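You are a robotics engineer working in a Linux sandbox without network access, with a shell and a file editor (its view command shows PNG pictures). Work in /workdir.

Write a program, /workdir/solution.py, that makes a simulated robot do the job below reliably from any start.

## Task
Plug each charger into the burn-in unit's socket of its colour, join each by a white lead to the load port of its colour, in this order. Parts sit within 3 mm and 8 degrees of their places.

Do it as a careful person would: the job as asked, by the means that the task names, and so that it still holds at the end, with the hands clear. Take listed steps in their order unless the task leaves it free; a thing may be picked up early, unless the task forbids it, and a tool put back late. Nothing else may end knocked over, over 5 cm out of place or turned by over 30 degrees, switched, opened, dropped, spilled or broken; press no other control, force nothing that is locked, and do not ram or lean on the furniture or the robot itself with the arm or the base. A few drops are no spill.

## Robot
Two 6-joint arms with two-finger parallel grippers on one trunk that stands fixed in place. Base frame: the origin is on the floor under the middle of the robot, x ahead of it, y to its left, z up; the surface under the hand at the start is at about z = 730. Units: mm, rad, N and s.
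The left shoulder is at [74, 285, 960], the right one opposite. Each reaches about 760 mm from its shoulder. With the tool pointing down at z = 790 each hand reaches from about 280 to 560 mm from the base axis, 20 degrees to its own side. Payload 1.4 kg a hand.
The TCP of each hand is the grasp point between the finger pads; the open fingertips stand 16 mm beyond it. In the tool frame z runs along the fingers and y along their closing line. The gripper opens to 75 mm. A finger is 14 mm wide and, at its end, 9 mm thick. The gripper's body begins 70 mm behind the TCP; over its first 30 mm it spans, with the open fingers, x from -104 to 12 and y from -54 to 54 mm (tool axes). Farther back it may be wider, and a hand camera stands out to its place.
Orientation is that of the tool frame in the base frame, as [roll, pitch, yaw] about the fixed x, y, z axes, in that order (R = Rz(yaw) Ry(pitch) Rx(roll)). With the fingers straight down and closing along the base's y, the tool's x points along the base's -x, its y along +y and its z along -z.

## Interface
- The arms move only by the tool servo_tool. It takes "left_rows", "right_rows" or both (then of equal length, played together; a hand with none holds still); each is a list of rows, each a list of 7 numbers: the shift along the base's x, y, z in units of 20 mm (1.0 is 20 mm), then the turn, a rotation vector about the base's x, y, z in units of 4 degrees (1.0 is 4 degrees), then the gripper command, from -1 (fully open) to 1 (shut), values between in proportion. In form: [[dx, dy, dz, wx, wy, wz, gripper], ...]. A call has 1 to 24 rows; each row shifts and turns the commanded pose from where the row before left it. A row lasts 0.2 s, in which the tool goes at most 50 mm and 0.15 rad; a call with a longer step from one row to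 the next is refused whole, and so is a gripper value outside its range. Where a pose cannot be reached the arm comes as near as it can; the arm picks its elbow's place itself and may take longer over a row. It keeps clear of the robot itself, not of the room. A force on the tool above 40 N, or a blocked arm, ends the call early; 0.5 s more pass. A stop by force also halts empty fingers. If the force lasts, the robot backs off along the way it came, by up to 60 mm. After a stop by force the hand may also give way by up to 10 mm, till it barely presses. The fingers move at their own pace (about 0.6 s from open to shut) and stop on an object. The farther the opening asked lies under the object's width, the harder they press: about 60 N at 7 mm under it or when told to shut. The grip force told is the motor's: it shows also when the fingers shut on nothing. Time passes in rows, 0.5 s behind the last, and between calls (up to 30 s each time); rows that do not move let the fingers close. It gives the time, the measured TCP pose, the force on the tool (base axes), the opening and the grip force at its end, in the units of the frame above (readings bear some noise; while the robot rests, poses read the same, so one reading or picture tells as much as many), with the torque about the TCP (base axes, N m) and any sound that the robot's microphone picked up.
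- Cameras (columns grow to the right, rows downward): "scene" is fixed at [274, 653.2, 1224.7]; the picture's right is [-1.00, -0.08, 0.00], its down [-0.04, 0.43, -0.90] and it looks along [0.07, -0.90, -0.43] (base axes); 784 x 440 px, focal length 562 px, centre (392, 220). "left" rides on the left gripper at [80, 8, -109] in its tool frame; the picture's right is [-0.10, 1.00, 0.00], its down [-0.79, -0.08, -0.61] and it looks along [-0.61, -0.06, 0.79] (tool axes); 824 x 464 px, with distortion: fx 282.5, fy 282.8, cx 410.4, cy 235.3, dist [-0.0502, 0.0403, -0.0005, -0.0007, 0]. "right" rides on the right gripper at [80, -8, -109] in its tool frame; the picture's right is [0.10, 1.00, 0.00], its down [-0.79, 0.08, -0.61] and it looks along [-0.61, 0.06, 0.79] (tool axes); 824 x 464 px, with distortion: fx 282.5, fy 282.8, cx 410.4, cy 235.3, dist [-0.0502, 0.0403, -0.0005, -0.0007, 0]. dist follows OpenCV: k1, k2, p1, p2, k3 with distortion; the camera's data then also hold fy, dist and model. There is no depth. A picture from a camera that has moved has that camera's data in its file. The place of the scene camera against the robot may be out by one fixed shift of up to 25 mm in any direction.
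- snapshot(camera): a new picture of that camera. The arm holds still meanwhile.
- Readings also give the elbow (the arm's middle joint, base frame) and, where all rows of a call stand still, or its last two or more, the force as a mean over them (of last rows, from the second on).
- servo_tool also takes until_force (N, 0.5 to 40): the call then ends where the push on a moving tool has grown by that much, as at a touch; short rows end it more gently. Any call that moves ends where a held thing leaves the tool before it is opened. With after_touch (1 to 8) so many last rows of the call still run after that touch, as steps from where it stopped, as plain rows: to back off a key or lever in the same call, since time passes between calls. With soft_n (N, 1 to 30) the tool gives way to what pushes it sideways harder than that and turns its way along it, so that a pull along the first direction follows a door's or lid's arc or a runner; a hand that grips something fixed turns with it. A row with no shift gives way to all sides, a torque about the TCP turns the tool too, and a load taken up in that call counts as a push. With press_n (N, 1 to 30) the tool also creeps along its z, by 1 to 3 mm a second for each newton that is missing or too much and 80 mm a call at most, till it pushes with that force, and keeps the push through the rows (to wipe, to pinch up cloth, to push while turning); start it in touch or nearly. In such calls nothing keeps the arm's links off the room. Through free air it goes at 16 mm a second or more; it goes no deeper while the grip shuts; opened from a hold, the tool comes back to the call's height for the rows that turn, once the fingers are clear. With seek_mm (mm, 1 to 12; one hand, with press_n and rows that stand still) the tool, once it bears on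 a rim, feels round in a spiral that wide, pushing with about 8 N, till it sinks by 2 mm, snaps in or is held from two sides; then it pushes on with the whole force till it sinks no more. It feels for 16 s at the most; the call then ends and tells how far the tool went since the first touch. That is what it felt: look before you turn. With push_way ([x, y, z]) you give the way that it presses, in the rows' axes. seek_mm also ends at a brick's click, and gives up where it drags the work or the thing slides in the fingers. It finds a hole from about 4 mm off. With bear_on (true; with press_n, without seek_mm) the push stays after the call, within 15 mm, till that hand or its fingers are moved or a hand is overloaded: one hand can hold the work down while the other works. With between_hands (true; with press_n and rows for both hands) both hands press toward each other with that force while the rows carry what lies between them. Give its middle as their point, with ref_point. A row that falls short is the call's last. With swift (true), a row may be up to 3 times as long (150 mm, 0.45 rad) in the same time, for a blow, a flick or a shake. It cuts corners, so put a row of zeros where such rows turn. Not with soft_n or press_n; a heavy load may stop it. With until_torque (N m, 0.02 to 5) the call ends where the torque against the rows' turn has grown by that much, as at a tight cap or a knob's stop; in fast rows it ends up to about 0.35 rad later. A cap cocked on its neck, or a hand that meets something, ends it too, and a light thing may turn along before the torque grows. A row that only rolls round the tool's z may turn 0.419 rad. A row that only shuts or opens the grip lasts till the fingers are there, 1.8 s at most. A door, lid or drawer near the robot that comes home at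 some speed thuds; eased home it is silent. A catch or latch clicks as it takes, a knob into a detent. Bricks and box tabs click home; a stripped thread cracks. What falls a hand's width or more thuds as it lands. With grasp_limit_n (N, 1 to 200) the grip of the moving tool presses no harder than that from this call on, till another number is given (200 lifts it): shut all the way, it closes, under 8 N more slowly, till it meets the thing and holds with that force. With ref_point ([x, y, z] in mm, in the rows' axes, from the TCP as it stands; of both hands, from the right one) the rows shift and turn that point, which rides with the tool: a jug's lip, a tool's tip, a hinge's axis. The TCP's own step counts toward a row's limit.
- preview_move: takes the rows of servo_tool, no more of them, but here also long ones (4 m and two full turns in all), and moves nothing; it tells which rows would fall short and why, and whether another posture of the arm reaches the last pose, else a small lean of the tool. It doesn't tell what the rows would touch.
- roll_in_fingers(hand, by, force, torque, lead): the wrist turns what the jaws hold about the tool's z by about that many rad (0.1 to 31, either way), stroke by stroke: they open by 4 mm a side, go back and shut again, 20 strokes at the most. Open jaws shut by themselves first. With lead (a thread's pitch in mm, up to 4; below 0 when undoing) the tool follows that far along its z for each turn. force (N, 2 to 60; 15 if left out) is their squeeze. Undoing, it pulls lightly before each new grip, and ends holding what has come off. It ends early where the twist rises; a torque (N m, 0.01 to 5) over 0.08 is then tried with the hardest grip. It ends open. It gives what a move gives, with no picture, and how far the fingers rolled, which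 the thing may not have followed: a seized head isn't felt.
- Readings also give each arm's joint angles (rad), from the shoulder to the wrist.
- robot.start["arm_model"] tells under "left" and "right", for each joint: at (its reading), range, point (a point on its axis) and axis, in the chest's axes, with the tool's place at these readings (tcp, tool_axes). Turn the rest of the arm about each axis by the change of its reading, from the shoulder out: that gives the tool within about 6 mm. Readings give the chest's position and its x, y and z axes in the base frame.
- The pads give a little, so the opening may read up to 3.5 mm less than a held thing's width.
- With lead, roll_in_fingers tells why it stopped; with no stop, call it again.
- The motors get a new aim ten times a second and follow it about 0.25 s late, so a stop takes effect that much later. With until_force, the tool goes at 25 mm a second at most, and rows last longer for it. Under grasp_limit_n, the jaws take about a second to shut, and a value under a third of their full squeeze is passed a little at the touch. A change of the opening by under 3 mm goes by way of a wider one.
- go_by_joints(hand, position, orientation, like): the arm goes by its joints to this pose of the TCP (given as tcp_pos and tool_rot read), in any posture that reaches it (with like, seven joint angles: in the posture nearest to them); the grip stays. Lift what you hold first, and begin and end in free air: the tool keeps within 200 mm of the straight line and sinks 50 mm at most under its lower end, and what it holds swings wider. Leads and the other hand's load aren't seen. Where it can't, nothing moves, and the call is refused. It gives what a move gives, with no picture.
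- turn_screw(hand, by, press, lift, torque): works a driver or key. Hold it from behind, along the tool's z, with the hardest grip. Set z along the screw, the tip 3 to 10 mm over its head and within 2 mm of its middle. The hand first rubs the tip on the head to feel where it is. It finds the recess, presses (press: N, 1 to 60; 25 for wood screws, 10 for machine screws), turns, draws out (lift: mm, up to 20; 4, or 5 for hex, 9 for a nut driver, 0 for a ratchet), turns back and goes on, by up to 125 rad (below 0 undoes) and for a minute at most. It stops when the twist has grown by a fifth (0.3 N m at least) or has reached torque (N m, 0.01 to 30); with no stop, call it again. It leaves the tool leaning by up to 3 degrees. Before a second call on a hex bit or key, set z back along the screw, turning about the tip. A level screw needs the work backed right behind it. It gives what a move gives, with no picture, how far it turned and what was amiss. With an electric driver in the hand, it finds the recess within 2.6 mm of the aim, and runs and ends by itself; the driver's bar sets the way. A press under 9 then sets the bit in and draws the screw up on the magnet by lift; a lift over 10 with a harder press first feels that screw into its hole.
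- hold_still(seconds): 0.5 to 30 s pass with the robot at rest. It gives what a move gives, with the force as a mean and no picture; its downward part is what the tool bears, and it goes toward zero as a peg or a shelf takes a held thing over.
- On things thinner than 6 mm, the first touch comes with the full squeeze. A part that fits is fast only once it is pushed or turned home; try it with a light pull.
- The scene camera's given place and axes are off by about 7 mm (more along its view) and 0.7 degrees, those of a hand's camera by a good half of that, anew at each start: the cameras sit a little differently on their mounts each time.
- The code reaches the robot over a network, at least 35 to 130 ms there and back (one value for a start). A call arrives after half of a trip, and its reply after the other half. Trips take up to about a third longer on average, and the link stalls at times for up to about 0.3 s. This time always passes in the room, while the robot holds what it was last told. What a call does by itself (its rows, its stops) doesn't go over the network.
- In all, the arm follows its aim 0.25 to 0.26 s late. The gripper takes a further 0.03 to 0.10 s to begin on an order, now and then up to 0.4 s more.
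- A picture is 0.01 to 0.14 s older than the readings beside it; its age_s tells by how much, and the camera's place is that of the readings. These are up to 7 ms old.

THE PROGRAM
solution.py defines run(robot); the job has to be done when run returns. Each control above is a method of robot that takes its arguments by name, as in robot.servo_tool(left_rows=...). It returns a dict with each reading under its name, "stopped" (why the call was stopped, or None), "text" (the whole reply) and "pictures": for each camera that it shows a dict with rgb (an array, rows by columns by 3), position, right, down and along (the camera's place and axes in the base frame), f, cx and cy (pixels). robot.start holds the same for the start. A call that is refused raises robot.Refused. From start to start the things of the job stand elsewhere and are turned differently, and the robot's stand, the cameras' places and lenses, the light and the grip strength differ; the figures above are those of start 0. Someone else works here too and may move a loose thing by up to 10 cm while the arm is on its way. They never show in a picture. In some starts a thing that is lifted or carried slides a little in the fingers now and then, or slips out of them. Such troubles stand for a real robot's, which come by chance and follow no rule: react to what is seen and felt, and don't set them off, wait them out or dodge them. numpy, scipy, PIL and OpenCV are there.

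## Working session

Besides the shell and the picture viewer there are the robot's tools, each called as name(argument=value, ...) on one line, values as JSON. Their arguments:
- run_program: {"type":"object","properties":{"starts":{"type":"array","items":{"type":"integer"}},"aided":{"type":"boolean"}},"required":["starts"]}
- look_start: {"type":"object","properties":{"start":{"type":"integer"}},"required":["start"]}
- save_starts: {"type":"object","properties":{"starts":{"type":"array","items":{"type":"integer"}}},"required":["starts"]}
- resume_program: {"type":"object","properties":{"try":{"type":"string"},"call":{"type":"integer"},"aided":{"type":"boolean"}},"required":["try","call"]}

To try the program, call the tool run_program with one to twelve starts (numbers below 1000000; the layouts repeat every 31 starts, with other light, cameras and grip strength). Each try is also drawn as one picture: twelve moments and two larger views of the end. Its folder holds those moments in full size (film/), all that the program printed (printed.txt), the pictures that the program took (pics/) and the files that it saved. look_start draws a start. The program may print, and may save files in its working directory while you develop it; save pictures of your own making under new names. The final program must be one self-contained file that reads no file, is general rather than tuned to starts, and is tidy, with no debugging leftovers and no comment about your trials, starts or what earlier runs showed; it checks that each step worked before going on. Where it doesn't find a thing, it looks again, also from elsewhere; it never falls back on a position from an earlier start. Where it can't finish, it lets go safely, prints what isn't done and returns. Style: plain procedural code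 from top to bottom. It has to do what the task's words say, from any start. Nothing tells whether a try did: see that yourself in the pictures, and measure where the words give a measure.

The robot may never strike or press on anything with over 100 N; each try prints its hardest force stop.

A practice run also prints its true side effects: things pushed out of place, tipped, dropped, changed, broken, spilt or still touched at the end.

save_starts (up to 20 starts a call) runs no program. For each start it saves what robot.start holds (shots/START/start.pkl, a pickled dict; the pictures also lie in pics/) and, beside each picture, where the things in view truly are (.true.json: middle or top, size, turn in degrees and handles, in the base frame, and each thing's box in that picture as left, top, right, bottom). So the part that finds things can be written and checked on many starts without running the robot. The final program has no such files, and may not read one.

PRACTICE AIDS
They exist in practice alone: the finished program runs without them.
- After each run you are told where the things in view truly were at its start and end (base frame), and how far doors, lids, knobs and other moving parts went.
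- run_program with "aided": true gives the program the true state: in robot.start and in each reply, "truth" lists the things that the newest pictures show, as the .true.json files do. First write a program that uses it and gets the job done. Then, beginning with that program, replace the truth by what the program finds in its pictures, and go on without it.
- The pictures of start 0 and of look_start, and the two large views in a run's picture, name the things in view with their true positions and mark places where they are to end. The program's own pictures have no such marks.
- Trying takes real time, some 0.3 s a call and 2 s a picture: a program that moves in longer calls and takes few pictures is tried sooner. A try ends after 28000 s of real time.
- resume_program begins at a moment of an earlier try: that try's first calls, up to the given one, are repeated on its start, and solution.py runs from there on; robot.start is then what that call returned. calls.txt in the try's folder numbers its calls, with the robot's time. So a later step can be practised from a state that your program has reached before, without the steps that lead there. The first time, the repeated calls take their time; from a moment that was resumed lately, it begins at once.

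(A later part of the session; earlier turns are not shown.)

View /workdir/runs/014_start6/film.png

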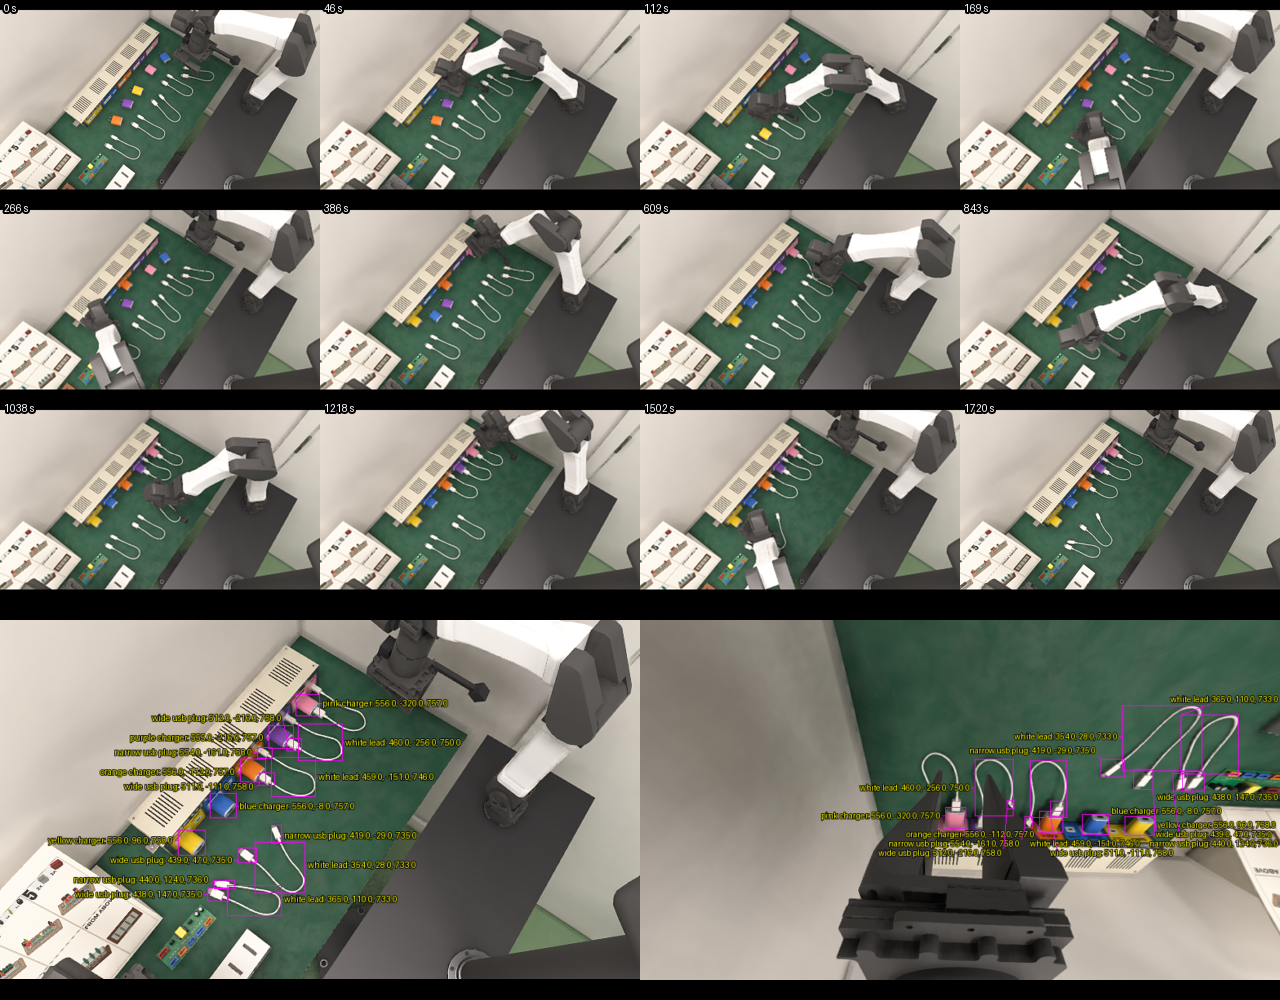

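```bash
cd /workdir; wc runs/014_start*/out.txt; grep -v " pick " runs/014_start6/out.txt | cut -c1-230 | head -150
```

```text
   358   7846  49514 runs/014_start0/out.txt
   474   9839  57842 runs/014_start1/out.txt
   394   7646  44452 runs/014_start6/out.txt
  1226  25331 151808 total
bearings 0.67 1.00 [  86.9    5.  -111.1  -28.7  -31.4   91.8]
bearings 0.65 1.00 [  79.2  -11.3 -110.2  -30.6  -27.7   81. ]
{'yellow': 208.0, 'blue': 104.0, 'orange': 0.0, 'purple': -104.0, 'pink': -208.0}
10 t=22 SURVEY ['U1.00 6.6', 'U1.00 3.6'] #1 or(-68,159,22)88 pu(-58,69,19)98 ye(-55,-7,14)96 pi(-39,-131,0)98 bl(-56,-230,-19)97 wi(-120,258,9)89 na(-112,216,10)92 wi(-153,120,4)100 na(-150,78,4)93 wi(-160,-13,-11)98 na(-167,-54,
PLUG IN charger yellow [-55.2  -7.5  14.9] to 208.0 None overlap 0
SET ASIDE right charger yellow [-55.2  -7.5  14.9] [-131.  173.    0.] [-25.5   0.    9.3   0.  160.    0. ] 0
  gripped 37.2 [ 0.6  0.  -0.3 -0.  -0.3  0.4]
38 t=64 SURVEY ['U1.00 4.2', 'U1.00 5.7'] #2 ye(-134,175,1)97 or(-68,159,22)86 pu(-58,70,19)99 pi(-39,-131,0)97 bl(-56,-230,-19)96 wi(-120,257,9)91 na(-112,216,7)56 wi(-153,120,4)95 na(-150,78,4)95 wi(-160,-13,-11)90 na(-168,-54,-
PLUG IN charger orange [-68.1 159.5  22.8] to 0.0 right overlap 0
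48 t=91 SURVEY ['U1.00 6.1', 'U1.00 5.4'] #3 ye(-135,176,2)98 or(-62,128,18)88 pu(-58,69,19)100 pi(-39,-132,0)98 bl(-57,-231,-20)98 wi(-120,258,8)94 na(-115,216,8)60 wi(-153,121,4)96 na(-150,78,4)98 wi(-160,-14,-11)88 na(-168,-54,
PLUG IN charger orange [-62.1 128.7  18.2] to 0.0 right overlap 0
  gripped 37.2 [-0.1  0.5  1.   0.1 -0.3 -0.6]
  search 0.68 0.75 [-0.3 -0.   1.3 -0.  -1.5  0. ]
60  in hand q0.68 U0.89 1.3 [-0.2 -0.   2.  -0.  -1.5  0. ] 37.2 or[511, -113, 774] y0.0 t90
62   tip U0.91 1.0 [-5.3 -0.7 -1.9 -0.2 -0.2 -0.5] q0.92 [ 0.1 -0.  -1.1  1.2  0. ] F [-0.9 -0.2 -1. ] or[536, -112, 754] y-1.0 t89 
64   tip U0.90 2.7 [ 2.8 -0.   2.2  0.1 -1.  -0.4] q0.94 [ 0.1 -0.  -1.2  1.3  0. ] F [-6.6 -2.5 -3.7] or[544, -112, 757] y-1.0 t89 
66   tip U0.90 1.1 [ 9.3 -0.1  2.2  0.2 -1.  -0.5] q0.97 [ 0.1  0.  -1.2  1.4  0. ] F [-11.8  -1.7  -3.7] or[550, -112, 758] y-1.0 t89 
68   tip U0.91 0.9 [11.1 -0.   1.9 -0.2  0.  -0.5] q0.95 [ 0.   0.  -1.2  1.4  0. ] F [-19.4  -2.5   3.5] or[552, -112, 758] y-1.0 t88 
70   tip U0.90 1.5 [14.6 -0.1  2.1  0.2 -0.6 -0.5] q0.97 [ 0.1 -0.  -1.3  1.4  0. ] F [-16.3  -0.8  -2.1] or[555, -112, 758] y-1.0 t89 snap
72   tip U0.90 0.5 [14.8 -0.   1.9 -0.5  0.2 -0.1] q0.98 [ 0.1 -0.  -1.3  1.4  0. ] F [-24.8  -1.7   5.6] or[556, -112, 758] y0.0 t88 snap
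  seated? charger U0.93 5.3 q0.90 [ 0.1 -0.   0.2 -0.2  1.5 -0.3]
81 t=148 SURVEY ['U0.92 6.6', 'U0.99 4.3'] #4 ye(-134,175,2)97 pu(-57,70,19)96 pi(-39,-131,0)99 bl(-56,-230,-19)96 wi(-121,257,9)84 na(-112,216,7)57 wi(-153,120,4)95 na(-150,78,3)92 wi(-160,-13,-11)92 na(-168,-54,-11)98 wi(-141,-1
PLUG IN charger yellow [-135.   175.4    2.1] to 208.0 left overlap 0
  gripped 37.1 [ 2.4 -1.4  0.6 -1.  -0.8  0. ]
  search 0.48 0.74 [-3.2 -0.  -7.5 -0.  11.   0. ]
102  in hand q0.74 U0.75 7.1 [-0.7 -0.  -6.9 -0.  10.2  0. ] 37.1 ye[511, 106, 777] y1.0 t90
119 t=208 SURVEY ['U0.92 3.9', 'U0.92 3.1', 'U1.00 3.1', 'U0.98 1.3', 'U0.91 2.3'] #5 ye(-45,246,1)97 pu(-56,69,17)96 pi(-38,-131,0)98 bl(-57,-230,-19)99 wi(-120,257,7)89 na(-111,217,13)92 wi(-152,121,3)98 na(-149,79,3)97 wi(-160,
PLUG IN charger yellow [-45.3 246.5   1.1] to 208.0 left overlap 0
  gripped 37.0 [ 1.   0.5 -1.   0.1 -0.7  0. ]
  search 0.61 0.71 [-2.5  0.   3.  -0.  -2.6  0. ]
132  in hand q0.61 U0.77 3.0 [ 1.  -0.1 -0.9 -0.  -0.4  0. ] 37.0 ye[505, 92, 772] y-1.0 t89
134   tip U0.77 1.8 [-4.8  2.2  3.  -0.3 -0.2  0.5] q0.91 [ 0.   0.  -0.2  0.2  0. ] F [-2.1  1.3  0.7] ye[536, 98, 759] y0.0 t90 
136   tip U0.75 4.3 [-1.6 -3.3  1.6 -0.2 -0.5  0.3] q0.92 [-0.   0.  -0.2  0.2  0. ] F [-11.6   1.4   0.6] ye[540, 92, 758] y0.0 t90 
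138   tip U0.75 1.4 [ 2.3  0.4  0.8 -0.4 -1.2  0.4] q0.96 [-0.   0.  -0.2  0.2 -0. ] F [-2.6  0.  -4.3] ye[544, 96, 757] y0.0 t91 
140   tip U0.75 2.2 [ 4.   0.4  0.8 -0.2 -0.4  0.5] q0.97 [-0.   0.  -0.2  0.2 -0. ] F [-10.9   1.1  -4.9] ye[546, 96, 757] y0.0 t90 
142   tip U0.76 1.0 [ 7.2  0.5  0.9 -0.3 -0.5  0.5] q0.96 [ 0.   0.1 -0.3  0.3  0. ] F [-8.6  0.4 -8. ] ye[548, 96, 757] y0.0 t90 
144   tip U0.77 0.3 [ 9.   0.4  1.  -0.5 -0.3  0.4] q0.99 [ 0.   0.1 -0.3  0.4  0. ] F [-14.2   3.6  -5.5] ye[550, 96, 758] y0.0 t89 
146   tip U0.74 1.1 [10.1  0.4  0.9 -0.3 -0.2  0.3] q0.97 [ 0.   0.1 -0.3  0.4  0. ] F [-18.9   3.   -5.4] ye[551, 96, 758] y0.0 t89 
148   tip U0.75 0.8 [11.2  0.4  0.9 -0.1 -0.1  0.2] q0.95 [ 0.   0.  -0.4  0.4  0. ] F [-19.6   1.3  -4. ] ye[552, 96, 758] y0.0 t89 
150   tip U0.75 0.6 [14.8  0.3  1.  -0.3 -0.4  0.3] q0.95 [-0.   0.1 -0.4  0.5  0. ] F [-19.8   2.3  -7.7] ye[555, 96, 758] y0.0 t89 snap
152   tip U0.75 0.6 [15.2  0.2  1.  -0.1 -0.1  0.2] q0.94 [-0.   0.  -0.4  0.5  0. ] F [-25.4   2.9  -2.7] ye[556, 96, 758] y0.0 t89 snap
154   tip U0.73 0.5 [14.8  0.4  1.   0.1  0.1  0.3] q0.95 [-0.   0.1 -0.4  0.5  0. ] F [-26.    3.5  -5.5] ye[556, 96, 758] y0.0 t88 snap
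  seated? charger U0.79 8.3 q0.93 [-0.1  0.1  0.3  0.1  1.2  0.4]
164 t=295 SURVEY ['U0.92 5.3', 'U0.91 5.2'] #6 pu(-58,70,19)97 pi(-39,-131,0)97 bl(-56,-230,-19)96 wi(-119,257,8)87 na(-110,218,13)83 wi(-154,120,4)95 na(-149,79,3)89 wi(-160,-13,-11)90 na(-167,-54,-12)95 wi(-141,-115,3)98 na(-139
SET ASIDE right charger blue [ -56.5 -230.7  -19.2] [-50. 136.   0.] [-25.5   0.    9.3   0.  160.    0. ] 0
  gripped 37.0 [-0.2 -0.3  0.  -0.  -0.2 -0.4]
186 t=335 SURVEY ['U0.92 3.4', 'U0.92 2.5'] #7 bl(-48,138,0)93 pu(-58,70,20)97 pi(-38,-132,0)98 wi(-120,258,8)92 na(-110,218,14)84 wi(-153,121,4)100 na(-150,78,4)97 wi(-160,-13,-11)83 na(-168,-54,-11)93 wi(-141,-115,2)100 na(-139,
PLUG IN charger pink [ -38.8 -132.     0.1] to -208.0 right overlap 0
  gripped 37.1 [-0.4  0.7 -0.7  0.2  0.  -0.4]
  search 0.63 0.80 [-1.1 -0.   2.2  0.  -2.1  0. ]
198  in hand q0.63 U0.75 1.5 [-0.4  0.1 -0.6 -0.   0.2  0. ] 37.1 pi[508, -320, 773] y-1.0 t90
200   tip U0.72 2.4 [-4.8 -3.6  1.  -0.3 -0.3  0.2] q0.94 [ 0.  -0.1 -0.1 -0.  -0.1] F [-2.9  0.4  0.8] pi[536, -324, 757] y0.0 t91 snap
202   tip U0.73 3.5 [ 2.5  0.2  0.6 -0.5 -1.3  0.4] q0.92 [-0.  -0.1 -0.1 -0.  -0. ] F [-6.  -0.2 -5.7] pi[543, -320, 757] y0.0 t91 snap
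204   tip U0.73 1.4 [ 7.5  0.2  0.7 -0.4 -1.   0.5] q0.96 [ 0.  -0.1 -0.1  0.1 -0.1] F [-9.5 -0.1 -5.7] pi[548, -320, 757] y0.0 t90 
206   tip U0.75 0.8 [10.1  0.2  0.7 -0.2 -0.2  0.3] q0.96 [-0.  -0.  -0.2  0.1 -0. ] F [-14.6   0.8  -2.3] pi[551, -320, 757] y0.0 t90 
208   tip U0.74 0.4 [11.6  0.1  0.4 -0.2  0.1  0.4] q0.96 [-0.  -0.  -0.2  0.2 -0. ] F [-18.    0.2   2.7] pi[552, -320, 757] y0.0 t89 
210   tip U0.75 1.6 [13.9  0.2  0.7 -0.2 -0.3  0.3] q0.96 [-0.  -0.1 -0.2  0.2 -0. ] F [-16.5   0.3  -0.9] pi[554, -320, 757] y0.0 t90 snap
212   tip U0.75 0.4 [15.3  0.2  0.6 -0.1  0.1  0.3] q0.89 [-0.  -0.1 -0.2  0.1 -0. ] F [-21.   -0.7   3.5] pi[556, -320, 757] y0.0 t89 snap
214   tip U0.75 1.4 [15.3  0.2  0.6 -0.1 -0.1  0.3] q0.91 [-0.  -0.1 -0.2  0.1 -0. ] F [-27.6   0.3   4.9] pi[556, -320, 757] y0.0 t89 snap
  seated? charger U0.80 6.8 q0.92 [-0.2 -0.   0.4  0.1  1.  -0. ]
223 t=393 SURVEY ['U0.84 7.6', 'U0.84 7.2'] #8 bl(-48,138,0)93 pu(-58,70,19)97 wi(-120,258,9)83 na(-110,218,12)86 wi(-154,121,4)100 na(-151,79,4)96 wi(-161,-13,-11)90 na(-169,-54,-11)98 wi(-141,-115,2)96 na(-140,-157,2)100 wi(-197
PLUG IN charger purple [-58.7  70.5  19.8] to -104.0 right overlap 0
  gripped 37.0 [ 1.2 -0.8  0.4  0.2 -0.2 -0.2]
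  search 0.58 0.62 [-0.9  0.   1.7 -0.  -1.8  0. ]
235  in hand q0.58 U0.74 0.7 [ 1.1  0.1  0.4 -0.  -0.2 -0. ] 37.0 pu[508, -219, 775] y-1.0 t90
237   tip U0.74 1.1 [-7.1  0.1 -1.1 -0.2 -0.1 -0.4] q0.94 [ 0.1 -0.1 -0.2  0.2 -0. ] F [-1.7  0.1  0.6] pu[533, -216, 755] y-1.0 t90 snap
239   tip U0.72 3.2 [ 2.9  0.5  0.8 -0.2 -1.1 -0.3] q0.95 [ 0.  -0.1 -0.3  0.3 -0.1] F [-5.6 -0.4 -5.5] pu[543, -216, 757] y-1.0 t91 snap
241   tip U0.73 1.4 [ 6.5  0.4  0.9  0.  -1.  -0.2] q0.97 [ 0.  -0.1 -0.3  0.3 -0.1] F [-6.2  0.  -5. ] pu[547, -216, 757] y-1.0 t90 
243   tip U0.74 0.7 [ 9.5  0.5  0.9  0.2 -0.8 -0.3] q0.94 [ 0.  -0.1 -0.3  0.3 -0. ] F [-10.5  -0.1  -4.9] pu[550, -216, 757] y-1.0 t90 
245   tip U0.73 0.6 [10.3  0.5  0.8  0.3 -0.4 -0.2] q0.91 [ 0.  -0.  -0.3  0.3 -0. ] F [-14.3  -0.5  -1.8] pu[551, -216, 757] y-1.0 t89 
247   tip U0.73 1.2 [13.4  0.5  1.   0.2 -0.7 -0.2] q0.83 [ 0.  -0.1 -0.3  0.3 -0. ] F [-14.1  -1.9  -2. ] pu[554, -216, 757] y-1.0 t90 
249   tip U0.71 0.6 [15.5  0.4  1.  -0.  -0.5 -0.3] q0.80 [-0.  -0.1 -0.3  0.4 -0. ] F [-17.7  -0.7  -3.5] pu[556, -216, 757] y-1.0 t89 snap
251   tip U0.71 0.3 [15.5  0.4  0.9 -0.1 -0.2 -0.1] q0.82 [ 0.  -0.  -0.3  0.4 -0. ] F [-18.3  -1.    0.2] pu[556, -216, 758] y-1.0 t89 snap
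  seated? charger U0.78 5.6 q0.88 [ 0.   0.   0.2  0.   1.  -0.4]
260 t=448 SURVEY ['U0.76 7.9', 'U0.84 6.4'] #9 bl(-48,138,0)94 wi(-121,258,8)93 na(-110,218,14)92 wi(-154,120,5)97 na(-151,78,4)94 wi(-159,-13,-11)91 na(-169,-54,-11)100 wi(-141,-115,3)97 na(-139,-157,2)98 wi(-198,-197,24)93 na(-1
PLUG IN charger blue [-48.8 138.5  -0.5] to 104.0 right overlap 0
  gripped 36.9 [ 0.8  2.4  0.1  0.6 -0.2 -0. ]
  search 0.61 0.64 [-1.5 -0.1  1.6  0.  -1.7  0. ]
272  in hand q0.61 U0.62 2.7 [ 0.7 -0.   0.   0.  -0.3  0. ] 36.9 bl[507, -7, 775] y0.0 t90
274   tip U0.65 1.0 [-6.  -3.7 -3.4 -0.4  0.2 -0.6] q0.95 [-0.  -0.  -0.1  0.   0. ] F [-0.8  1.2 -1.2] bl[535, -11, 753] y-1.0 t90 snap
276   tip U0.67 2.7 [-0.5  2.6  4.5 -0.2 -0.5 -0.2] q0.90 [-0.  -0.  -0.2  0.1  0. ] F [-13.8  -2.8   1. ] bl[540, -5, 761] y0.0 t90 snap
278   tip U0.63 1.2 [ 4.  -0.1  0.7  0.1 -1.1 -0.5] q0.95 [-0.1  0.  -0.1  0.1  0. ] F [-6.8 -1.6 -1.5] bl[545, -8, 757] y0.0 t91 snap
280   tip U0.65 1.4 [ 9.4 -0.   0.8  0.3 -1.1 -0.5] q0.92 [-0.1 -0.  -0.2  0.2  0. ] F [-8.9 -0.2 -2.9] bl[550, -8, 757] y0.0 t90 
282   tip U0.67 0.7 [10.5 -0.1  0.7  0.1 -0.2 -0.5] q0.89 [-0.  -0.  -0.2  0.1  0. ] F [-17.2  -2.8  -0.8] bl[551, -8, 757] y0.0 t89 
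284   tip U0.65 1.2 [11.2 -0.1  0.8  0.1 -0.3 -0.3] q0.90 [-0.  -0.  -0.2  0.2  0. ] F [-18.8  -2.   -1.5] bl[552, -8, 757] y0.0 t89 
286   tip U0.65 1.2 [15.3 -0.1  0.9  0.5 -0.6 -0.4] q0.79 [-0.  -0.  -0.2  0.2  0. ] F [-13.8   0.2  -5.9] bl[556, -8, 757] y0.0 t89 snap
288   tip U0.63 0.7 [15.4 -0.   0.8 -0.2  0.1 -0. ] q0.77 [-0.  -0.  -0.3  0.3  0. ] F [-24.5  -4.9   0.2] bl[556, -8, 758] y0.0 t89 snap
  seated? charger U0.69 7.6 q0.89 [-0.  -0.1  0.2  0.6  0.9 -0. ]
STATE s1 call 292
297 t=504 SURVEY ['U0.75 4.5', 'U0.77 3.2'] #10 wi(-119,257,8)92 na(-110,219,13)88 wi(-152,121,4)100 na(-149,78,3)94 wi(-159,-13,-11)95 na(-167,-54,-11)96 wi(-140,-115,2)98 na(-138,-158,2)96 wi(-197,-197,24)88 na(-179,-235,24)93
PLUG IN wide None [-197.4 -197.5   24.4] to -208.0 right overlap 0
  gripped 15.4 [-0.   1.3 -0.5  0.3 -0.8  0.5]
  search 0.65 0.72 [-0.4 -0.1  0.1 -0.   3.3  0. ]
317  in hand q0.65 U0.65 1.5 [-0.1 -0.1 -0.4 -0.  -0.8  0. ] 15.4 
319   tip U0.68 1.2 [-2.6 -1.9  2.7 -0.2 -0.9  0.5] q1.00 [-0.   0.  -0.1 -0.2 -0. ] F [-1.9  0.2  0.8] pi[556, -320, 757] y0.0 t89 snap
321   tip U0.68 3.3 [ 2.2 -0.3  0.7 -0.3 -1.7  0.4] q0.94 [-0.   0.  -0.1 -0.2 -0. ] F [-7.8  0.5 -0.2] pi[556, -320, 757] y0.0 t89 snap
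323   tip U0.67 1.7 [ 7.3 -0.6  1.2 -0.2 -1.   0.3] q0.98 [-0.   0.  -0.1 -0.2 -0. ] F [-14.    0.3  -0.9] pi[556, -320, 758] y0.0 t89 snap
325   tip U0.69 2.2 [ 7.7 -0.8  0.2 -0.2  0.8  0.2] q0.98 [-0.   0.  -0.1 -0.2 -0. ] F [-20.    1.1   4.3] pi[556, -320, 757] y0.0 t90 snap
  seated? wide U0.69 3.8 q0.92 [-2.5 -0.4 -0.3  0.2  2.   0.5]
334 t=556 SURVEY ['U0.77 6.8', 'U0.76 6.3'] #11 wi(-122,258,8)93 na(-110,218,13)83 wi(-155,120,4)100 na(-151,78,4)100 wi(-161,-14,-12)98 na(-169,-54,-11)96 wi(-141,-115,3)98 na(-138,-157,2)71 na(-153,-272,-65)96
  costs [111.1  53.    2.5 177.8   5.5]
PLUG IN narrow None [-153.8 -272.5  -65.9] to -256.1 right overlap 0
  gripped 11.7 [-1.   2.4 -0.1  1.2 -0.5  0.9]
  search 0.30 0.87 [-0.7  0.   8.   0.  11.8  0. ]
346  in hand q0.87 U0.60 5.4 [-1.7  0.   7.9  0.  11.3  0. ] 11.7 
   STOP right stops so far: 1, the hardest at 48 N | stopped in row 9 (right hand): the force on the tool passed its limit at 48 N (the readings are from after the stop); the commanded pose is now the measured one
356 t=599 SURVEY ['U0.77 9.7', 'U0.78 8.6'] #12 wi(-123,258,8)95 na(-110,218,14)92 wi(-156,120,4)97 na(-152,78,4)96 wi(-159,-13,-12)90 na(-170,-54,-11)96 wi(-141,-115,2)98 na(-141,-157,2)96 wi(-19,-234,-5)69 na(-99,-254,-19)97
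  costs [  2.5  53.5 111.2  22.2 180.8]
PLUG IN narrow None [ -99.8 -254.9  -19. ] to -256.1 right overlap 0
  gripped 11.7 [ 1.3  0.3 -0.5  0.2 -0.5  0.1]
  search 0.42 0.67 [ 1.1 -0.1 -0.5 -0.   6.9  0. ]
374  in hand q0.67 U0.59 0.9 [ 2.4 -0.1 -0.9 -0.   6.4  0. ] 11.7 
390 t=652 SURVEY ['U0.72 11.3', 'U0.76 3.1', 'U0.77 3.2', 'U0.78 2.3', 'U0.74 1.8'] #13 wi(-120,257,8)85 na(-110,218,14)87 wi(-152,121,3)97 na(-149,79,3)100 wi(-159,-12,-12)91 na(-167,-54,-11)100 wi(-141,-116,2)100 na(-138,-157,3)
  costs [115.6  57.8  16.2   2.3 183.9]
PLUG IN narrow None [-126.7 -289.9  -31.3] to -256.1 right overlap 0
  gripped 11.5 [-0.1  1.2 -0.5 -0.1 -0.4  0. ]
  search 0.42 0.64 [ 0.5 -0.  -0.1 -0.   7.4  0. ]
408  in hand q0.64 U0.59 2.1 [ 0.5 -0.  -0.6 -0.   7.   0. ] 11.5 
424 t=715 SURVEY ['U0.73 10.9', 'U0.75 4.6', 'U0.76 3.9', 'U0.77 1.4', 'U0.73 2.4'] #14 wi(-121,258,8)85 na(-111,217,14)89 wi(-154,121,4)97 na(-149,79,3)97 wi(-159,-12,-11)90 na(-168,-54,-11)100 wi(-141,-115,3)96 na(-139,-157,2)94
  costs [ 55.2 113.   19.3   2.8 180.7]
PLUG IN narrow None [-121.  -253.3  -10.5] to -256.1 right overlap 0
  gripped 11.8 [ 0.5 -0.4 -1.2 -0.1 -0.7 -0.8]
  search 0.16 0.86 [ 0.4  0.   2.9 -0.   4.7 -0. ]
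440  in hand q0.86 U0.61 1.1 [ 0.9  0.   1.7 -0.   4.  -0. ] 11.8 
442   tip U0.63 2.8 [-10.4  -2.2   0.8  -0.    0.9   0.4] q0.45 [ 0.   0.   0.1  0.  -0. ] F [-1.5 -0.2  1.2]  snap
444   tip U0.62 3.0 [ 3.3  0.2  3.9 -0.3 -0.5  0.3] q0.96 [ 0.  -0.  -0.3  0.7  0. ] F [-10.4  -0.5  -1.6]  snap
446   tip U0.60 2.0 [ 3.8  0.1  4.  -0.2 -0.2  0.2] q0.94 [ 0.  -0.  -0.3  0.8  0. ] F [-11.3   0.   -1.6]  
448   tip U0.59 0.9 [ 6.9  0.   4.7 -0.2 -0.5  0.3] q0.47 [ 0.   0.   0.1  0.  -0. ] F [-10.1   1.1  -4.1]  snap
450   tip U0.59 0.8 [ 7.1  0.1  4.9 -0.2 -0.5  0.2] q0.51 [ 0.   0.   0.1  0.  -0. ] F [-15.9   2.1  -3.5]  snap
  seated? narrow U0.65 6.3 q0.74 [-0.6 -0.1 -0.   0.1 -0.9 -0.1]
459 t=779 SURVEY ['U0.72 9.0', 'U0.73 7.3'] #15 wi(-122,258,9)92 na(-110,218,14)83 wi(-155,120,4)97 na(-152,78,4)100 wi(-161,-14,-12)92 na(-169,-54,-11)98 wi(-141,-115,2)100 na(-140,-157,2)97 wi(-19,-234,-4)68
PLUG IN wide None [ -19.7 -234.6   -5. ] to -104.0 right overlap 42
SET ASIDE right wide None [ -19.7 -234.6   -5. ] [-120.  -83.    0.] [-43.3   0.   13.8   0.  140.    0. ] 27
468 t=798 SURVEY ['U0.73 10.4', 'U0.72 9.6'] #16 wi(-122,258,8)85 na(-110,218,14)86 wi(-155,120,4)93 na(-152,78,3)94 wi(-159,-13,-12)84 na(-167,-54,-11)95 wi(-140,-115,3)100 na(-140,-156,2)98 wi(-19,-234,-5)62
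PLUG IN wide None [ -19.9 -234.7   -5.4] to -104.0 right overlap 43
SET ASIDE right wide None [ -19.9 -234.7   -5.4] [-120.  -82.    0.] [-43.3   0.   13.8   0.  140.    0. ] 26
483 t=820 SURVEY ['U0.71 10.1', 'U0.72 3.3', 'U0.71 5.0', 'U0.72 1.8', 'U0.72 3.6'] #17 wi(-119,258,8)88 na(-110,218,14)89 wi(-153,121,4)97 na(-149,79,3)100 wi(-159,-12,-12)90 na(-167,-53,-12)97 wi(-141,-115,3)100 na(-138,-158,2)9
PLUG IN wide None [ -19.9 -234.2   -4. ] to -104.0 right overlap 40
496 t=851 SURVEY ['U0.72 11.2', 'U0.71 2.9', 'U0.73 5.6', 'U0.74 1.3', 'U0.72 3.2'] #18 wi(-119,257,8)93 na(-110,218,15)91 wi(-152,121,3)95 na(-149,79,3)100 wi(-11,25,177)56 wi(-159,-13,-12)89 na(-167,-54,-11)100 wi(-141,-115,2)10
PLUG IN wide None [-141.5 -115.5    2.8] to -104.0 right overlap 0
  gripped 15.7 [ 0.4 -0.8 -1.  -0.  -0.6 -0.5]
514  in hand q0.80 U0.67 1.0 [ 0.4 -0.  -0.7  0.  -0.8 -0. ] 15.7 wi[439, -218, 764] y0.0 t89
516   tip U0.67 1.0 [-5.2  0.3  7.8  0.6 -0.6 -0.4] q0.79 [-0.   0.1 -0.4  0.1 -0. ] F [-1.1  0.4  1.1] wi[499, -215, 764] y-1.0 t90 snap
518   tip U0.67 2.3 [ 1.7  0.1  1.2  0.4 -0.8 -0.3] q0.98 [ 0.   0.1 -0.   0.  -0. ] F [-6.2 -1.4 -1.4] wi[506, -216, 758] y-1.0 t91 snap
520   tip U0.65 0.2 [ 2.5  0.4  1.1  0.7 -1.1 -0.2] q0.96 [ 0.   0.1 -0.   0.  -0. ] F [-7.1 -0.8 -0.4] wi[506, -215, 757] y-1.0 t91 snap
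522   tip U0.65 1.4 [ 3.2  0.1  2.1  0.4 -0.1 -0.3] q0.96 [ 0.   0.1 -0.1  0.1 -0. ] F [-9.9 -1.2 -6.2] wi[507, -216, 759] y-1.0 t90 
524   tip U0.66 1.2 [ 3.8  0.1  2.6  0.5 -0.  -0.1] q0.92 [ 0.   0.  -0.1  0.1 -0. ] F [-12.6  -0.3  -8.1] wi[508, -216, 760] y-1.0 t90 
526   tip U0.67 0.4 [ 7.9  0.1  5.5  0.6 -0.7 -0.2] q0.53 [-0.1  0.  -0.4 -0.1 -0. ] F [-11.   -1.  -10.3] wi[512, -216, 761] y-1.0 t85 snap
528   tip U0.68 1.0 [ 8.5  0.3  6.2  0.4 -0.1 -0.1] q0.53 [-0.1  0.  -0.4 -0.2 -0. ] F [-19.3  -1.1  -6.4] wi[512, -216, 762] y0.0 t84 snap
530   tip U0.67 0.8 [ 8.6  0.3  6.2  0.3 -0.1  0. ] q0.55 [-0.1  0.  -0.5 -0.2 -0. ] F [-18.5  -0.1  -5.2] wi[512, -216, 762] y0.0 t84 snap
```

```bash
cd /workdir; grep -v " pick " runs/014_start6/out.txt | sed -n '151,400p' | sed -e 's/SURVEY \[[^]]*\]/SURVEY/' | cut -c1-190
```

```text
  seated? wide U0.69 6.2 q0.87 [ 1.2  0.4  0.  -0.3  3.7  0.1]
539 t=917 SURVEY #19 wi(-121,257,8)91 na(-110,218,14)83 wi(-154,120,4)100 na(-151,78,4)94 wi(-160,-13,-11)89 na(-169,-54,-11)84 na(-131,-168,-50)98 wi(-19,-234,-4)66
  costs [  2.8  69.8  16.5 136.7]
PLUG IN narrow None [-131.6 -168.4  -50.4] to -152.1 right overlap 0
  gripped 11.2 [ 0.9  0.2 -1.3 -0.3 -0.5 -0.3]
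  search 0.57 0.62 [-1.5  0.1  0.3 -0.  -2.5 -0. ]
559  in hand q0.57 U0.61 6.3 [ 0.9  0.2 -1.4 -0.  -0.6 -0. ] 11.2 
561   tip U0.58 0.7 [-7.  -1.8  6.2  0.1 -0.2 -0.6] q0.57 [-0.   0.1  0.1 -0.1 -0. ] F [-1.  -0.7  1.2]  snap
563   tip U0.60 3.1 [ 2.2  0.  -0.2  0.1 -1.  -0.4] q0.46 [-0.   0.  -0.1  0.1 -0. ] F [-7.7  0.6 -2.5]  snap
565   tip U0.58 2.3 [ 3.2  0.   0.6  0.3 -0.5 -0.3] q0.70 [-0.1 -0.  -0.9 -0.4  0. ] F [-7.3  0.1 -7.4]  
567   tip U0.58 1.2 [ 6.   0.3  3.1  0.5 -0.8 -0.2] q0.51 [ 0.   0.1  0.6  0.1 -0. ] F [-8.7 -0.4 -7.5]  
569   tip U0.59 0.6 [ 7.9  0.3  5.1  0.5 -0.8 -0.2] q0.20 [-0.   0.  -0.2 -0.1 -0. ] F [-12.2  -0.1  -7.1]  snap
571   tip U0.57 0.9 [ 8.2  0.2  5.4  0.4 -0.7 -0.2] q0.08 [ 0.  -0.   0.1  0.   0. ] F [-12.5  -0.8  -5.1]  snap
  seated? narrow U0.65 6.5 q0.80 [ 0.8 -0.1  0.  -0.1  0.6 -0.2]
580 t=975 SURVEY #20 wi(-121,257,8)90 na(-111,218,14)88 wi(-154,120,4)95 na(-151,78,4)96 wi(-158,-13,-12)89 na(-169,-54,-11)95 wi(-19,-234,-4)61
PLUG IN wide None [ -19.6 -234.9   -4.5] to 0.0 right overlap 40
SET ASIDE right wide None [ -19.6 -234.9   -4.5] [-118.   18.    0.] [-43.3   0.   13.8   0.  140.    0. ] 22
589 t=993 SURVEY #21 wi(-118,258,7)93 na(-109,218,13)90 wi(-154,120,4)97 na(-151,78,3)94 wi(-158,-13,-12)88 na(-166,-54,-12)98 wi(-19,-234,-5)63
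PLUG IN wide None [ -19.8 -234.3   -5.1] to 0.0 right overlap 44
SET ASIDE right wide None [ -19.8 -234.3   -5.1] [-120.   19.    0.] [-43.3   0.   13.8   0.  140.    0. ] 28
604 t=1017 SURVEY #22 wi(-120,257,9)91 na(-111,217,12)92 wi(-152,121,3)99 na(-149,79,3)98 wi(-11,25,-178)58 wi(-160,-12,-12)94 na(-167,-54,-11)100
PLUG IN wide None [-160.6  -13.   -12. ] to 0.0 right overlap 0
  gripped 15.5 [ 1.8  0.1 -2.  -0.3 -0.6 -0.4]
  search 0.64 0.80 [-1.5 -0.1 -0.4 -0.   4.   0. ]
624  in hand q0.64 U0.66 2.5 [ 1.8  0.  -2.5 -0.  -0.6 -0. ] 15.5 wi[438, -116, 766] y-1.0 t90
626   tip U0.66 1.3 [-9.1 -0.9  4.6  0.4 -0.2 -0.5] q0.98 [-0.1 -0.   0.3 -0.7 -0. ] F [-0.8  0.3 -0.7] wi[494, -113, 762] y-1.0 t90 snap
628   tip U0.65 2.1 [ 2.2  0.7  2.2  0.3 -0.9 -0.3] q0.94 [-0.   0.  -0.2  0.1 -0. ] F [-7.5 -0.9 -3.1] wi[505, -111, 759] y-1.0 t89 snap
630   tip U0.65 1.2 [ 2.5  0.5  2.6  0.6 -0.3 -0.2] q0.91 [-0.   0.  -0.2  0.3 -0. ] F [-7.9  1.2 -7.8] wi[506, -111, 760] y0.0 t88 
632   tip U0.65 0.9 [ 4.3  0.3  4.1  0.7 -0.5 -0.3] q0.58 [-0.   0.  -0.2 -0.  -0. ] F [-8.   0.5 -7.6] wi[507, -112, 761] y-1.0 t86 
634   tip U0.65 0.7 [ 9.1  0.2  8.3  0.6 -1.3 -0.5] q0.81 [-0.1  0.1 -0.6 -0.1 -0. ] F [-12.3  -1.6  -5.7] wi[511, -111, 763] y-1.0 t79 snap
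636   tip U0.65 0.5 [ 9.8  0.3  8.9  0.4 -1.  -0.5] q0.78 [-0.   0.1 -1.1  0.7 -0. ] F [-16.   -0.4  -3.2] wi[512, -111, 764] y-1.0 t77 snap
638   tip U0.65 1.2 [ 9.8  0.3  8.7  0.4 -1.  -0.4] q0.73 [-0.   0.  -1.1  0.6 -0. ] F [-21.7  -2.7  -2.9] wi[512, -111, 764] y-1.0 t77 snap
  seated? wide U0.69 6.0 q0.91 [-0.2  0.8 -0.1 -0.2  3.7 -0.8]
647 t=1084 SURVEY #23 wi(-121,258,9)92 na(-110,218,14)88 wi(-154,120,4)100 na(-151,78,3)92 na(-164,-70,-72)98
  costs [ 2.3 16.7 65.9]
PLUG IN narrow None [-164.5  -70.1  -72.9] to -48.1 None overlap 0
SET ASIDE right narrow None [-164.5  -70.1  -72.9] [-113.  -45.    0.] [-18.5   0.   14.3   0.  160.    0. ] 0
  gripped 11.5 [-0.4 -0.1 -2.  -0.5 -0.1 -0.7]
676 t=1129 SURVEY #24 wi(-120,257,8)86 na(-110,218,14)86 wi(-153,121,4)95 na(-150,79,3)98 na(-107,-53,-26)95 wi(-19,-234,-5)67
  costs [24.2  2.7 69.7]
PLUG IN narrow None [-107.   -53.9  -26.3] to -48.1 right overlap 0
  gripped 11.7 [ 0.5 -0.  -1.9 -0.3 -0.6 -0.7]
  search 0.46 0.61 [-1.3  0.1  0.7 -0.  -4.1 -0. ]
696  in hand q0.46 U0.63 2.7 [ 0.5  0.3 -1.6  0.  -0.7 -0. ] 11.7 na[498, -163, 781] y-1.0 t90
698   tip U0.58 0.5 [-5.5  1.3  7.8  0.5 -0.4 -0.5] q0.62 [-0.   0.1  0.1 -0.3 -0. ] F [-2.3 -0.6  1.5] na[542, -159, 765] y-1.0 t90 snap
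700   tip U0.58 2.5 [ 2.  -0.6  2.5  0.5 -1.4 -0.5] q0.56 [-0.  -0.1 -0.2 -0.1  0. ] F [-8.4 -0.9  1.3] na[549, -161, 759] y-1.0 t91 snap
702   tip U0.58 2.5 [ 2.1 -0.3  3.8  0.1 -0.3 -0.4] q0.69 [-0.  -0.   0.5 -0.2  0. ] F [-14.1  -2.6  -1.7] na[549, -160, 761] y-1.0 t89 
704   tip U0.57 1.6 [ 2.1 -0.2  4.4  0.1 -0.1 -0.4] q0.89 [-0.1 -0.   0.1 -0.6  0. ] F [-18.1  -0.5  -1.3] na[549, -160, 762] y-1.0 t89 
706   tip U0.58 0.8 [ 2.2 -0.   4.7  0.2 -0.1 -0.3] q0.89 [-0.1 -0.   0.  -0.5  0. ] F [-20.6   0.1  -0.6] na[549, -160, 762] y-1.0 t89 
708   tip U0.57 1.5 [ 2.2  0.2  4.8  0.2 -0.3 -0.2] q0.92 [-0.  -0.  -0.  -0.4  0. ] F [-24.5  -1.1  -1.4] na[549, -160, 762] y-1.0 t89 
  search 0.67 0.82 [-0.6  0.   0.3  0.  -1.7 -0. ]
712  in hand q0.67 U0.62 8.5 [ 0.4  0.4 -1.6 -0.  -1.  -0.1] 11.7 na[503, -164, 780] y0.0 t88
714   tip U0.58 2.1 [-8.3  1.8  7.6  0.1 -0.  -0.4] q0.72 [-0.  -0.  -0.  -0.2  0. ] F [-0.8  0.6  0.6] na[539, -158, 765] y-1.0 t89 
716   tip U0.59 2.6 [ 3.1  0.4  1.   0.5 -1.  -0.3] q0.58 [-0.  -0.2 -0.2 -0.1  0. ] F [-8.4 -1.9 -1.4] na[550, -160, 758] y-1.0 t88 
718   tip U0.56 2.6 [ 3.5  0.5  1.9  0.3 -0.5 -0.3] q0.58 [-0.  -0.1 -0.2 -0.1  0. ] F [-9.1 -1.  -7.7] na[550, -160, 759] y-1.0 t86 
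720   tip U0.56 1.6 [ 5.7  0.4  4.   0.4 -0.7 -0.3] q0.89 [-0.  -0.1 -0.3 -0.3  0. ] F [-12.   -1.4  -8.2] na[552, -160, 760] y-1.0 t82 
722   tip U0.57 0.7 [ 6.3  0.5  5.1  0.4 -0.3 -0.3] q0.50 [-0.1 -0.1 -0.6 -0.2  0. ] F [-13.8  -2.7  -5. ] na[553, -160, 761] y-1.0 t79 
724   tip U0.58 0.9 [ 8.5  0.5  6.6  0.6 -0.9 -0.4] q0.16 [-0.   0.2 -0.2 -0.1 -0. ] F [-15.7  -1.3  -7.8] na[554, -160, 762] y-1.0 t76 snap
726   tip U0.56 0.5 [ 8.4  0.4  6.7  0.5 -0.9 -0.2] q0.14 [-0.   0.2 -0.1 -0.  -0. ] F [-19.6  -1.7  -5.1] na[554, -160, 762] y0.0 t76 snap
  seated? narrow U0.60 6.7 q0.78 [-0.6 -0.3 -0.  -0.1 -0.1  1.2]
735 t=1209 SURVEY #25 wi(-122,258,9)94 na(-110,218,15)87 wi(-155,120,4)97 na(-152,78,4)94 wi(-19,-233,-2)61
PLUG IN wide None [ -19.8 -233.9   -2.7] to 104.0 right overlap 41
SET ASIDE right wide None [ -19.8 -233.9   -2.7] [-100.   99.    0.] [-43.3   0.   13.8   0.  140.    0. ] 20
744 t=1225 SURVEY #26 wi(-122,258,9)90 na(-110,218,13)82 wi(-155,120,4)97 na(-152,78,4)94 wi(-20,-234,-3)66
PLUG IN wide None [ -20.3 -234.1   -3.5] to 104.0 right overlap 40
SET ASIDE right wide None [ -20.3 -234.1   -3.5] [-101.   98.    0.] [-43.3   0.   13.8   0.  140.    0. ] 19
759 t=1246 SURVEY #27 wi(-118,258,8)88 na(-111,218,13)85 wi(-153,121,3)96 na(-149,79,3)97 wi(-19,-234,-2)58
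PLUG IN wide None [ -19.9 -234.3   -2.1] to 104.0 right overlap 41
772 t=1274 SURVEY #28 wi(-118,257,7)85 na(-110,218,14)90 wi(-152,121,3)95 na(-148,79,3)98 wi(-19,-233,-1)61
PLUG IN wide None [ -19.9 -233.8   -2. ] to 104.0 right overlap 41
785 t=1302 SURVEY #29 wi(-118,258,7)88 na(-110,218,13)90 wi(-152,121,3)98 na(-149,79,3)98 wi(-19,-234,-4)64
PLUG IN wide None [ -19.8 -234.    -4.5] to 104.0 right overlap 44
798 t=1328 SURVEY #30 wi(-120,258,8)90 na(-111,218,12)90 wi(-152,121,3)98 na(-148,79,3)98
PLUG IN wide None [-152.1  121.2    3.4] to 104.0 right overlap 0
  gripped 15.7 [-0.4 -0.8 -2.2 -0.8 -0.4 -0.2]
  search 0.45 0.77 [ 0.8 -0.   2.4 -0.  15.   0. ]
818  in hand q0.77 U0.61 2.3 [ 0.4 -0.   0.2 -0.  14.6  0. ] 15.7 wi[440, -9, 767] y0.0 t90
834 t=1383 SURVEY #31 wi(-120,258,9)88 na(-110,218,12)94 wi(-105,98,-13)98 na(-145,78,2)97 wi(-19,-233,-5)65
PLUG IN wide None [ -19.9 -233.9   -5.6] to 104.0 right overlap 48
847 t=1413 SURVEY #32 wi(-120,258,7)93 na(-110,218,12)92 wi(-105,98,-13)93 na(-146,79,2)98 wi(-20,-234,-4)64
PLUG IN wide None [ -20.  -234.1   -4.2] to 104.0 right overlap 42
854 t=1436 SURVEY #33 wi(-121,257,8)93 na(-110,218,14)86 wi(-105,99,-12)84 na(-148,78,3)92
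PLUG IN wide None [-105.4   99.1  -12.4] to 208.0 left overlap 0
  gripped 15.9 [ 0.1 -0.3 -0.3  0.1 -0.6 -0.4]
  search 0.50 0.75 [-0.3 -0.1  3.9 -0.  -8.6  0. ]
871  in hand q0.75 U0.61 4.1 [-0.2 -0.1  3.6 -0.  -9.2  0. ] 15.9 wi[443, 99, 763] y0.0 t90
882 t=1481 SURVEY #34 wi(-120,257,9)86 na(-110,225,18)87 wi(-125,185,0)87 na(-139,74,-38)93
PLUG IN wide None [-125.1  186.     0.8] to 208.0 left overlap 0
  gripped 15.8 [ 1.3 -1.9 -0.  -0.4 -0.6 -0. ]
  search 0.44 0.75 [-1.3 -0.   8.4  0.  17.1  0. ]
897  in hand q0.75 U0.64 1.1 [-0.1 -0.   8.4  0.  16.6  0. ] 15.8 wi[442, 98, 763] y1.0 t90
   STOP left stops so far: 2, the hardest at 48 N | stopped in row 10 (left hand): the force on the tool passed its limit at 44 N (the readings are from after the stop); the commanded pose i
914 t=1530 SURVEY #35 wi(-119,262,12)95 na(-115,244,29)92 wi(-117,158,-1)100 na(-138,75,-30)95
PLUG IN wide None [-117.4  158.7   -1.8] to 208.0 left overlap 0
942 t=1576 SURVEY #36 wi(-118,262,12)98 na(-115,242,27)90 wi(-117,158,-1)99 na(-138,76,-29)96 wi(-19,-234,-5)68
PLUG IN wide None [ -19.8 -234.5   -5.4] to 208.0 None overlap 44
SET ASIDE right wide None [ -19.8 -234.5   -5.4] [-116.  199.    0.] [-43.3   0.   13.8   0.  140.    0. ] 28
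957 t=1604 SURVEY #37 wi(-120,262,13)96 na(-116,243,28)90 wi(-118,158,-1)93 na(-138,75,-31)90 wi(-19,-234,-6)69
PLUG IN wide None [ -19.6 -234.6   -6. ] to 208.0 None overlap 47
SET ASIDE right wide None [ -19.6 -234.6   -6. ] [-117.  199.    0.] [-43.3   0.   13.8   0.  140.    0. ] 30
972 t=1635 SURVEY #38 wi(-119,262,12)93 na(-116,242,27)90 wi(-117,158,-1)93 na(-138,75,-31)95 wi(-19,-234,-4)71
PLUG IN wide None [ -19.7 -234.2   -4.9] to 208.0 None overlap 44
SET ASIDE right wide None [ -19.7 -234.2   -4.9] [-117.  198.    0.] [-43.3   0.   13.8   0.  140.    0. ] 29
987 t=1665 SURVEY #39 wi(-119,261,12)96 na(-116,242,27)90 wi(-118,158,-1)98 na(-139,76,-29)90 wi(-19,-234,-5)67
PLUG IN wide None [ -19.3 -234.6   -5.2] to 208.0 None overlap 44
SET ASIDE right wide None [ -19.3 -234.6   -5.2] [-117.  198.    0.] [-43.3   0.   13.8   0.  140.    0. ] 28
1002 t=1697 SURVEY #40 wi(-119,262,12)93 na(-115,244,29)95 wi(-117,158,-1)98 na(-138,75,-31)94 wi(-19,-234,-3)65
PLUG IN wide None [ -19.8 -234.4   -3.8] to 208.0 None overlap 40
SET ASIDE right wide None [ -19.8 -234.4   -3.8] [-117.  198.    0.] [-43.3   0.   13.8   0.  140.    0. ] 21
END 1008 1719.7
```

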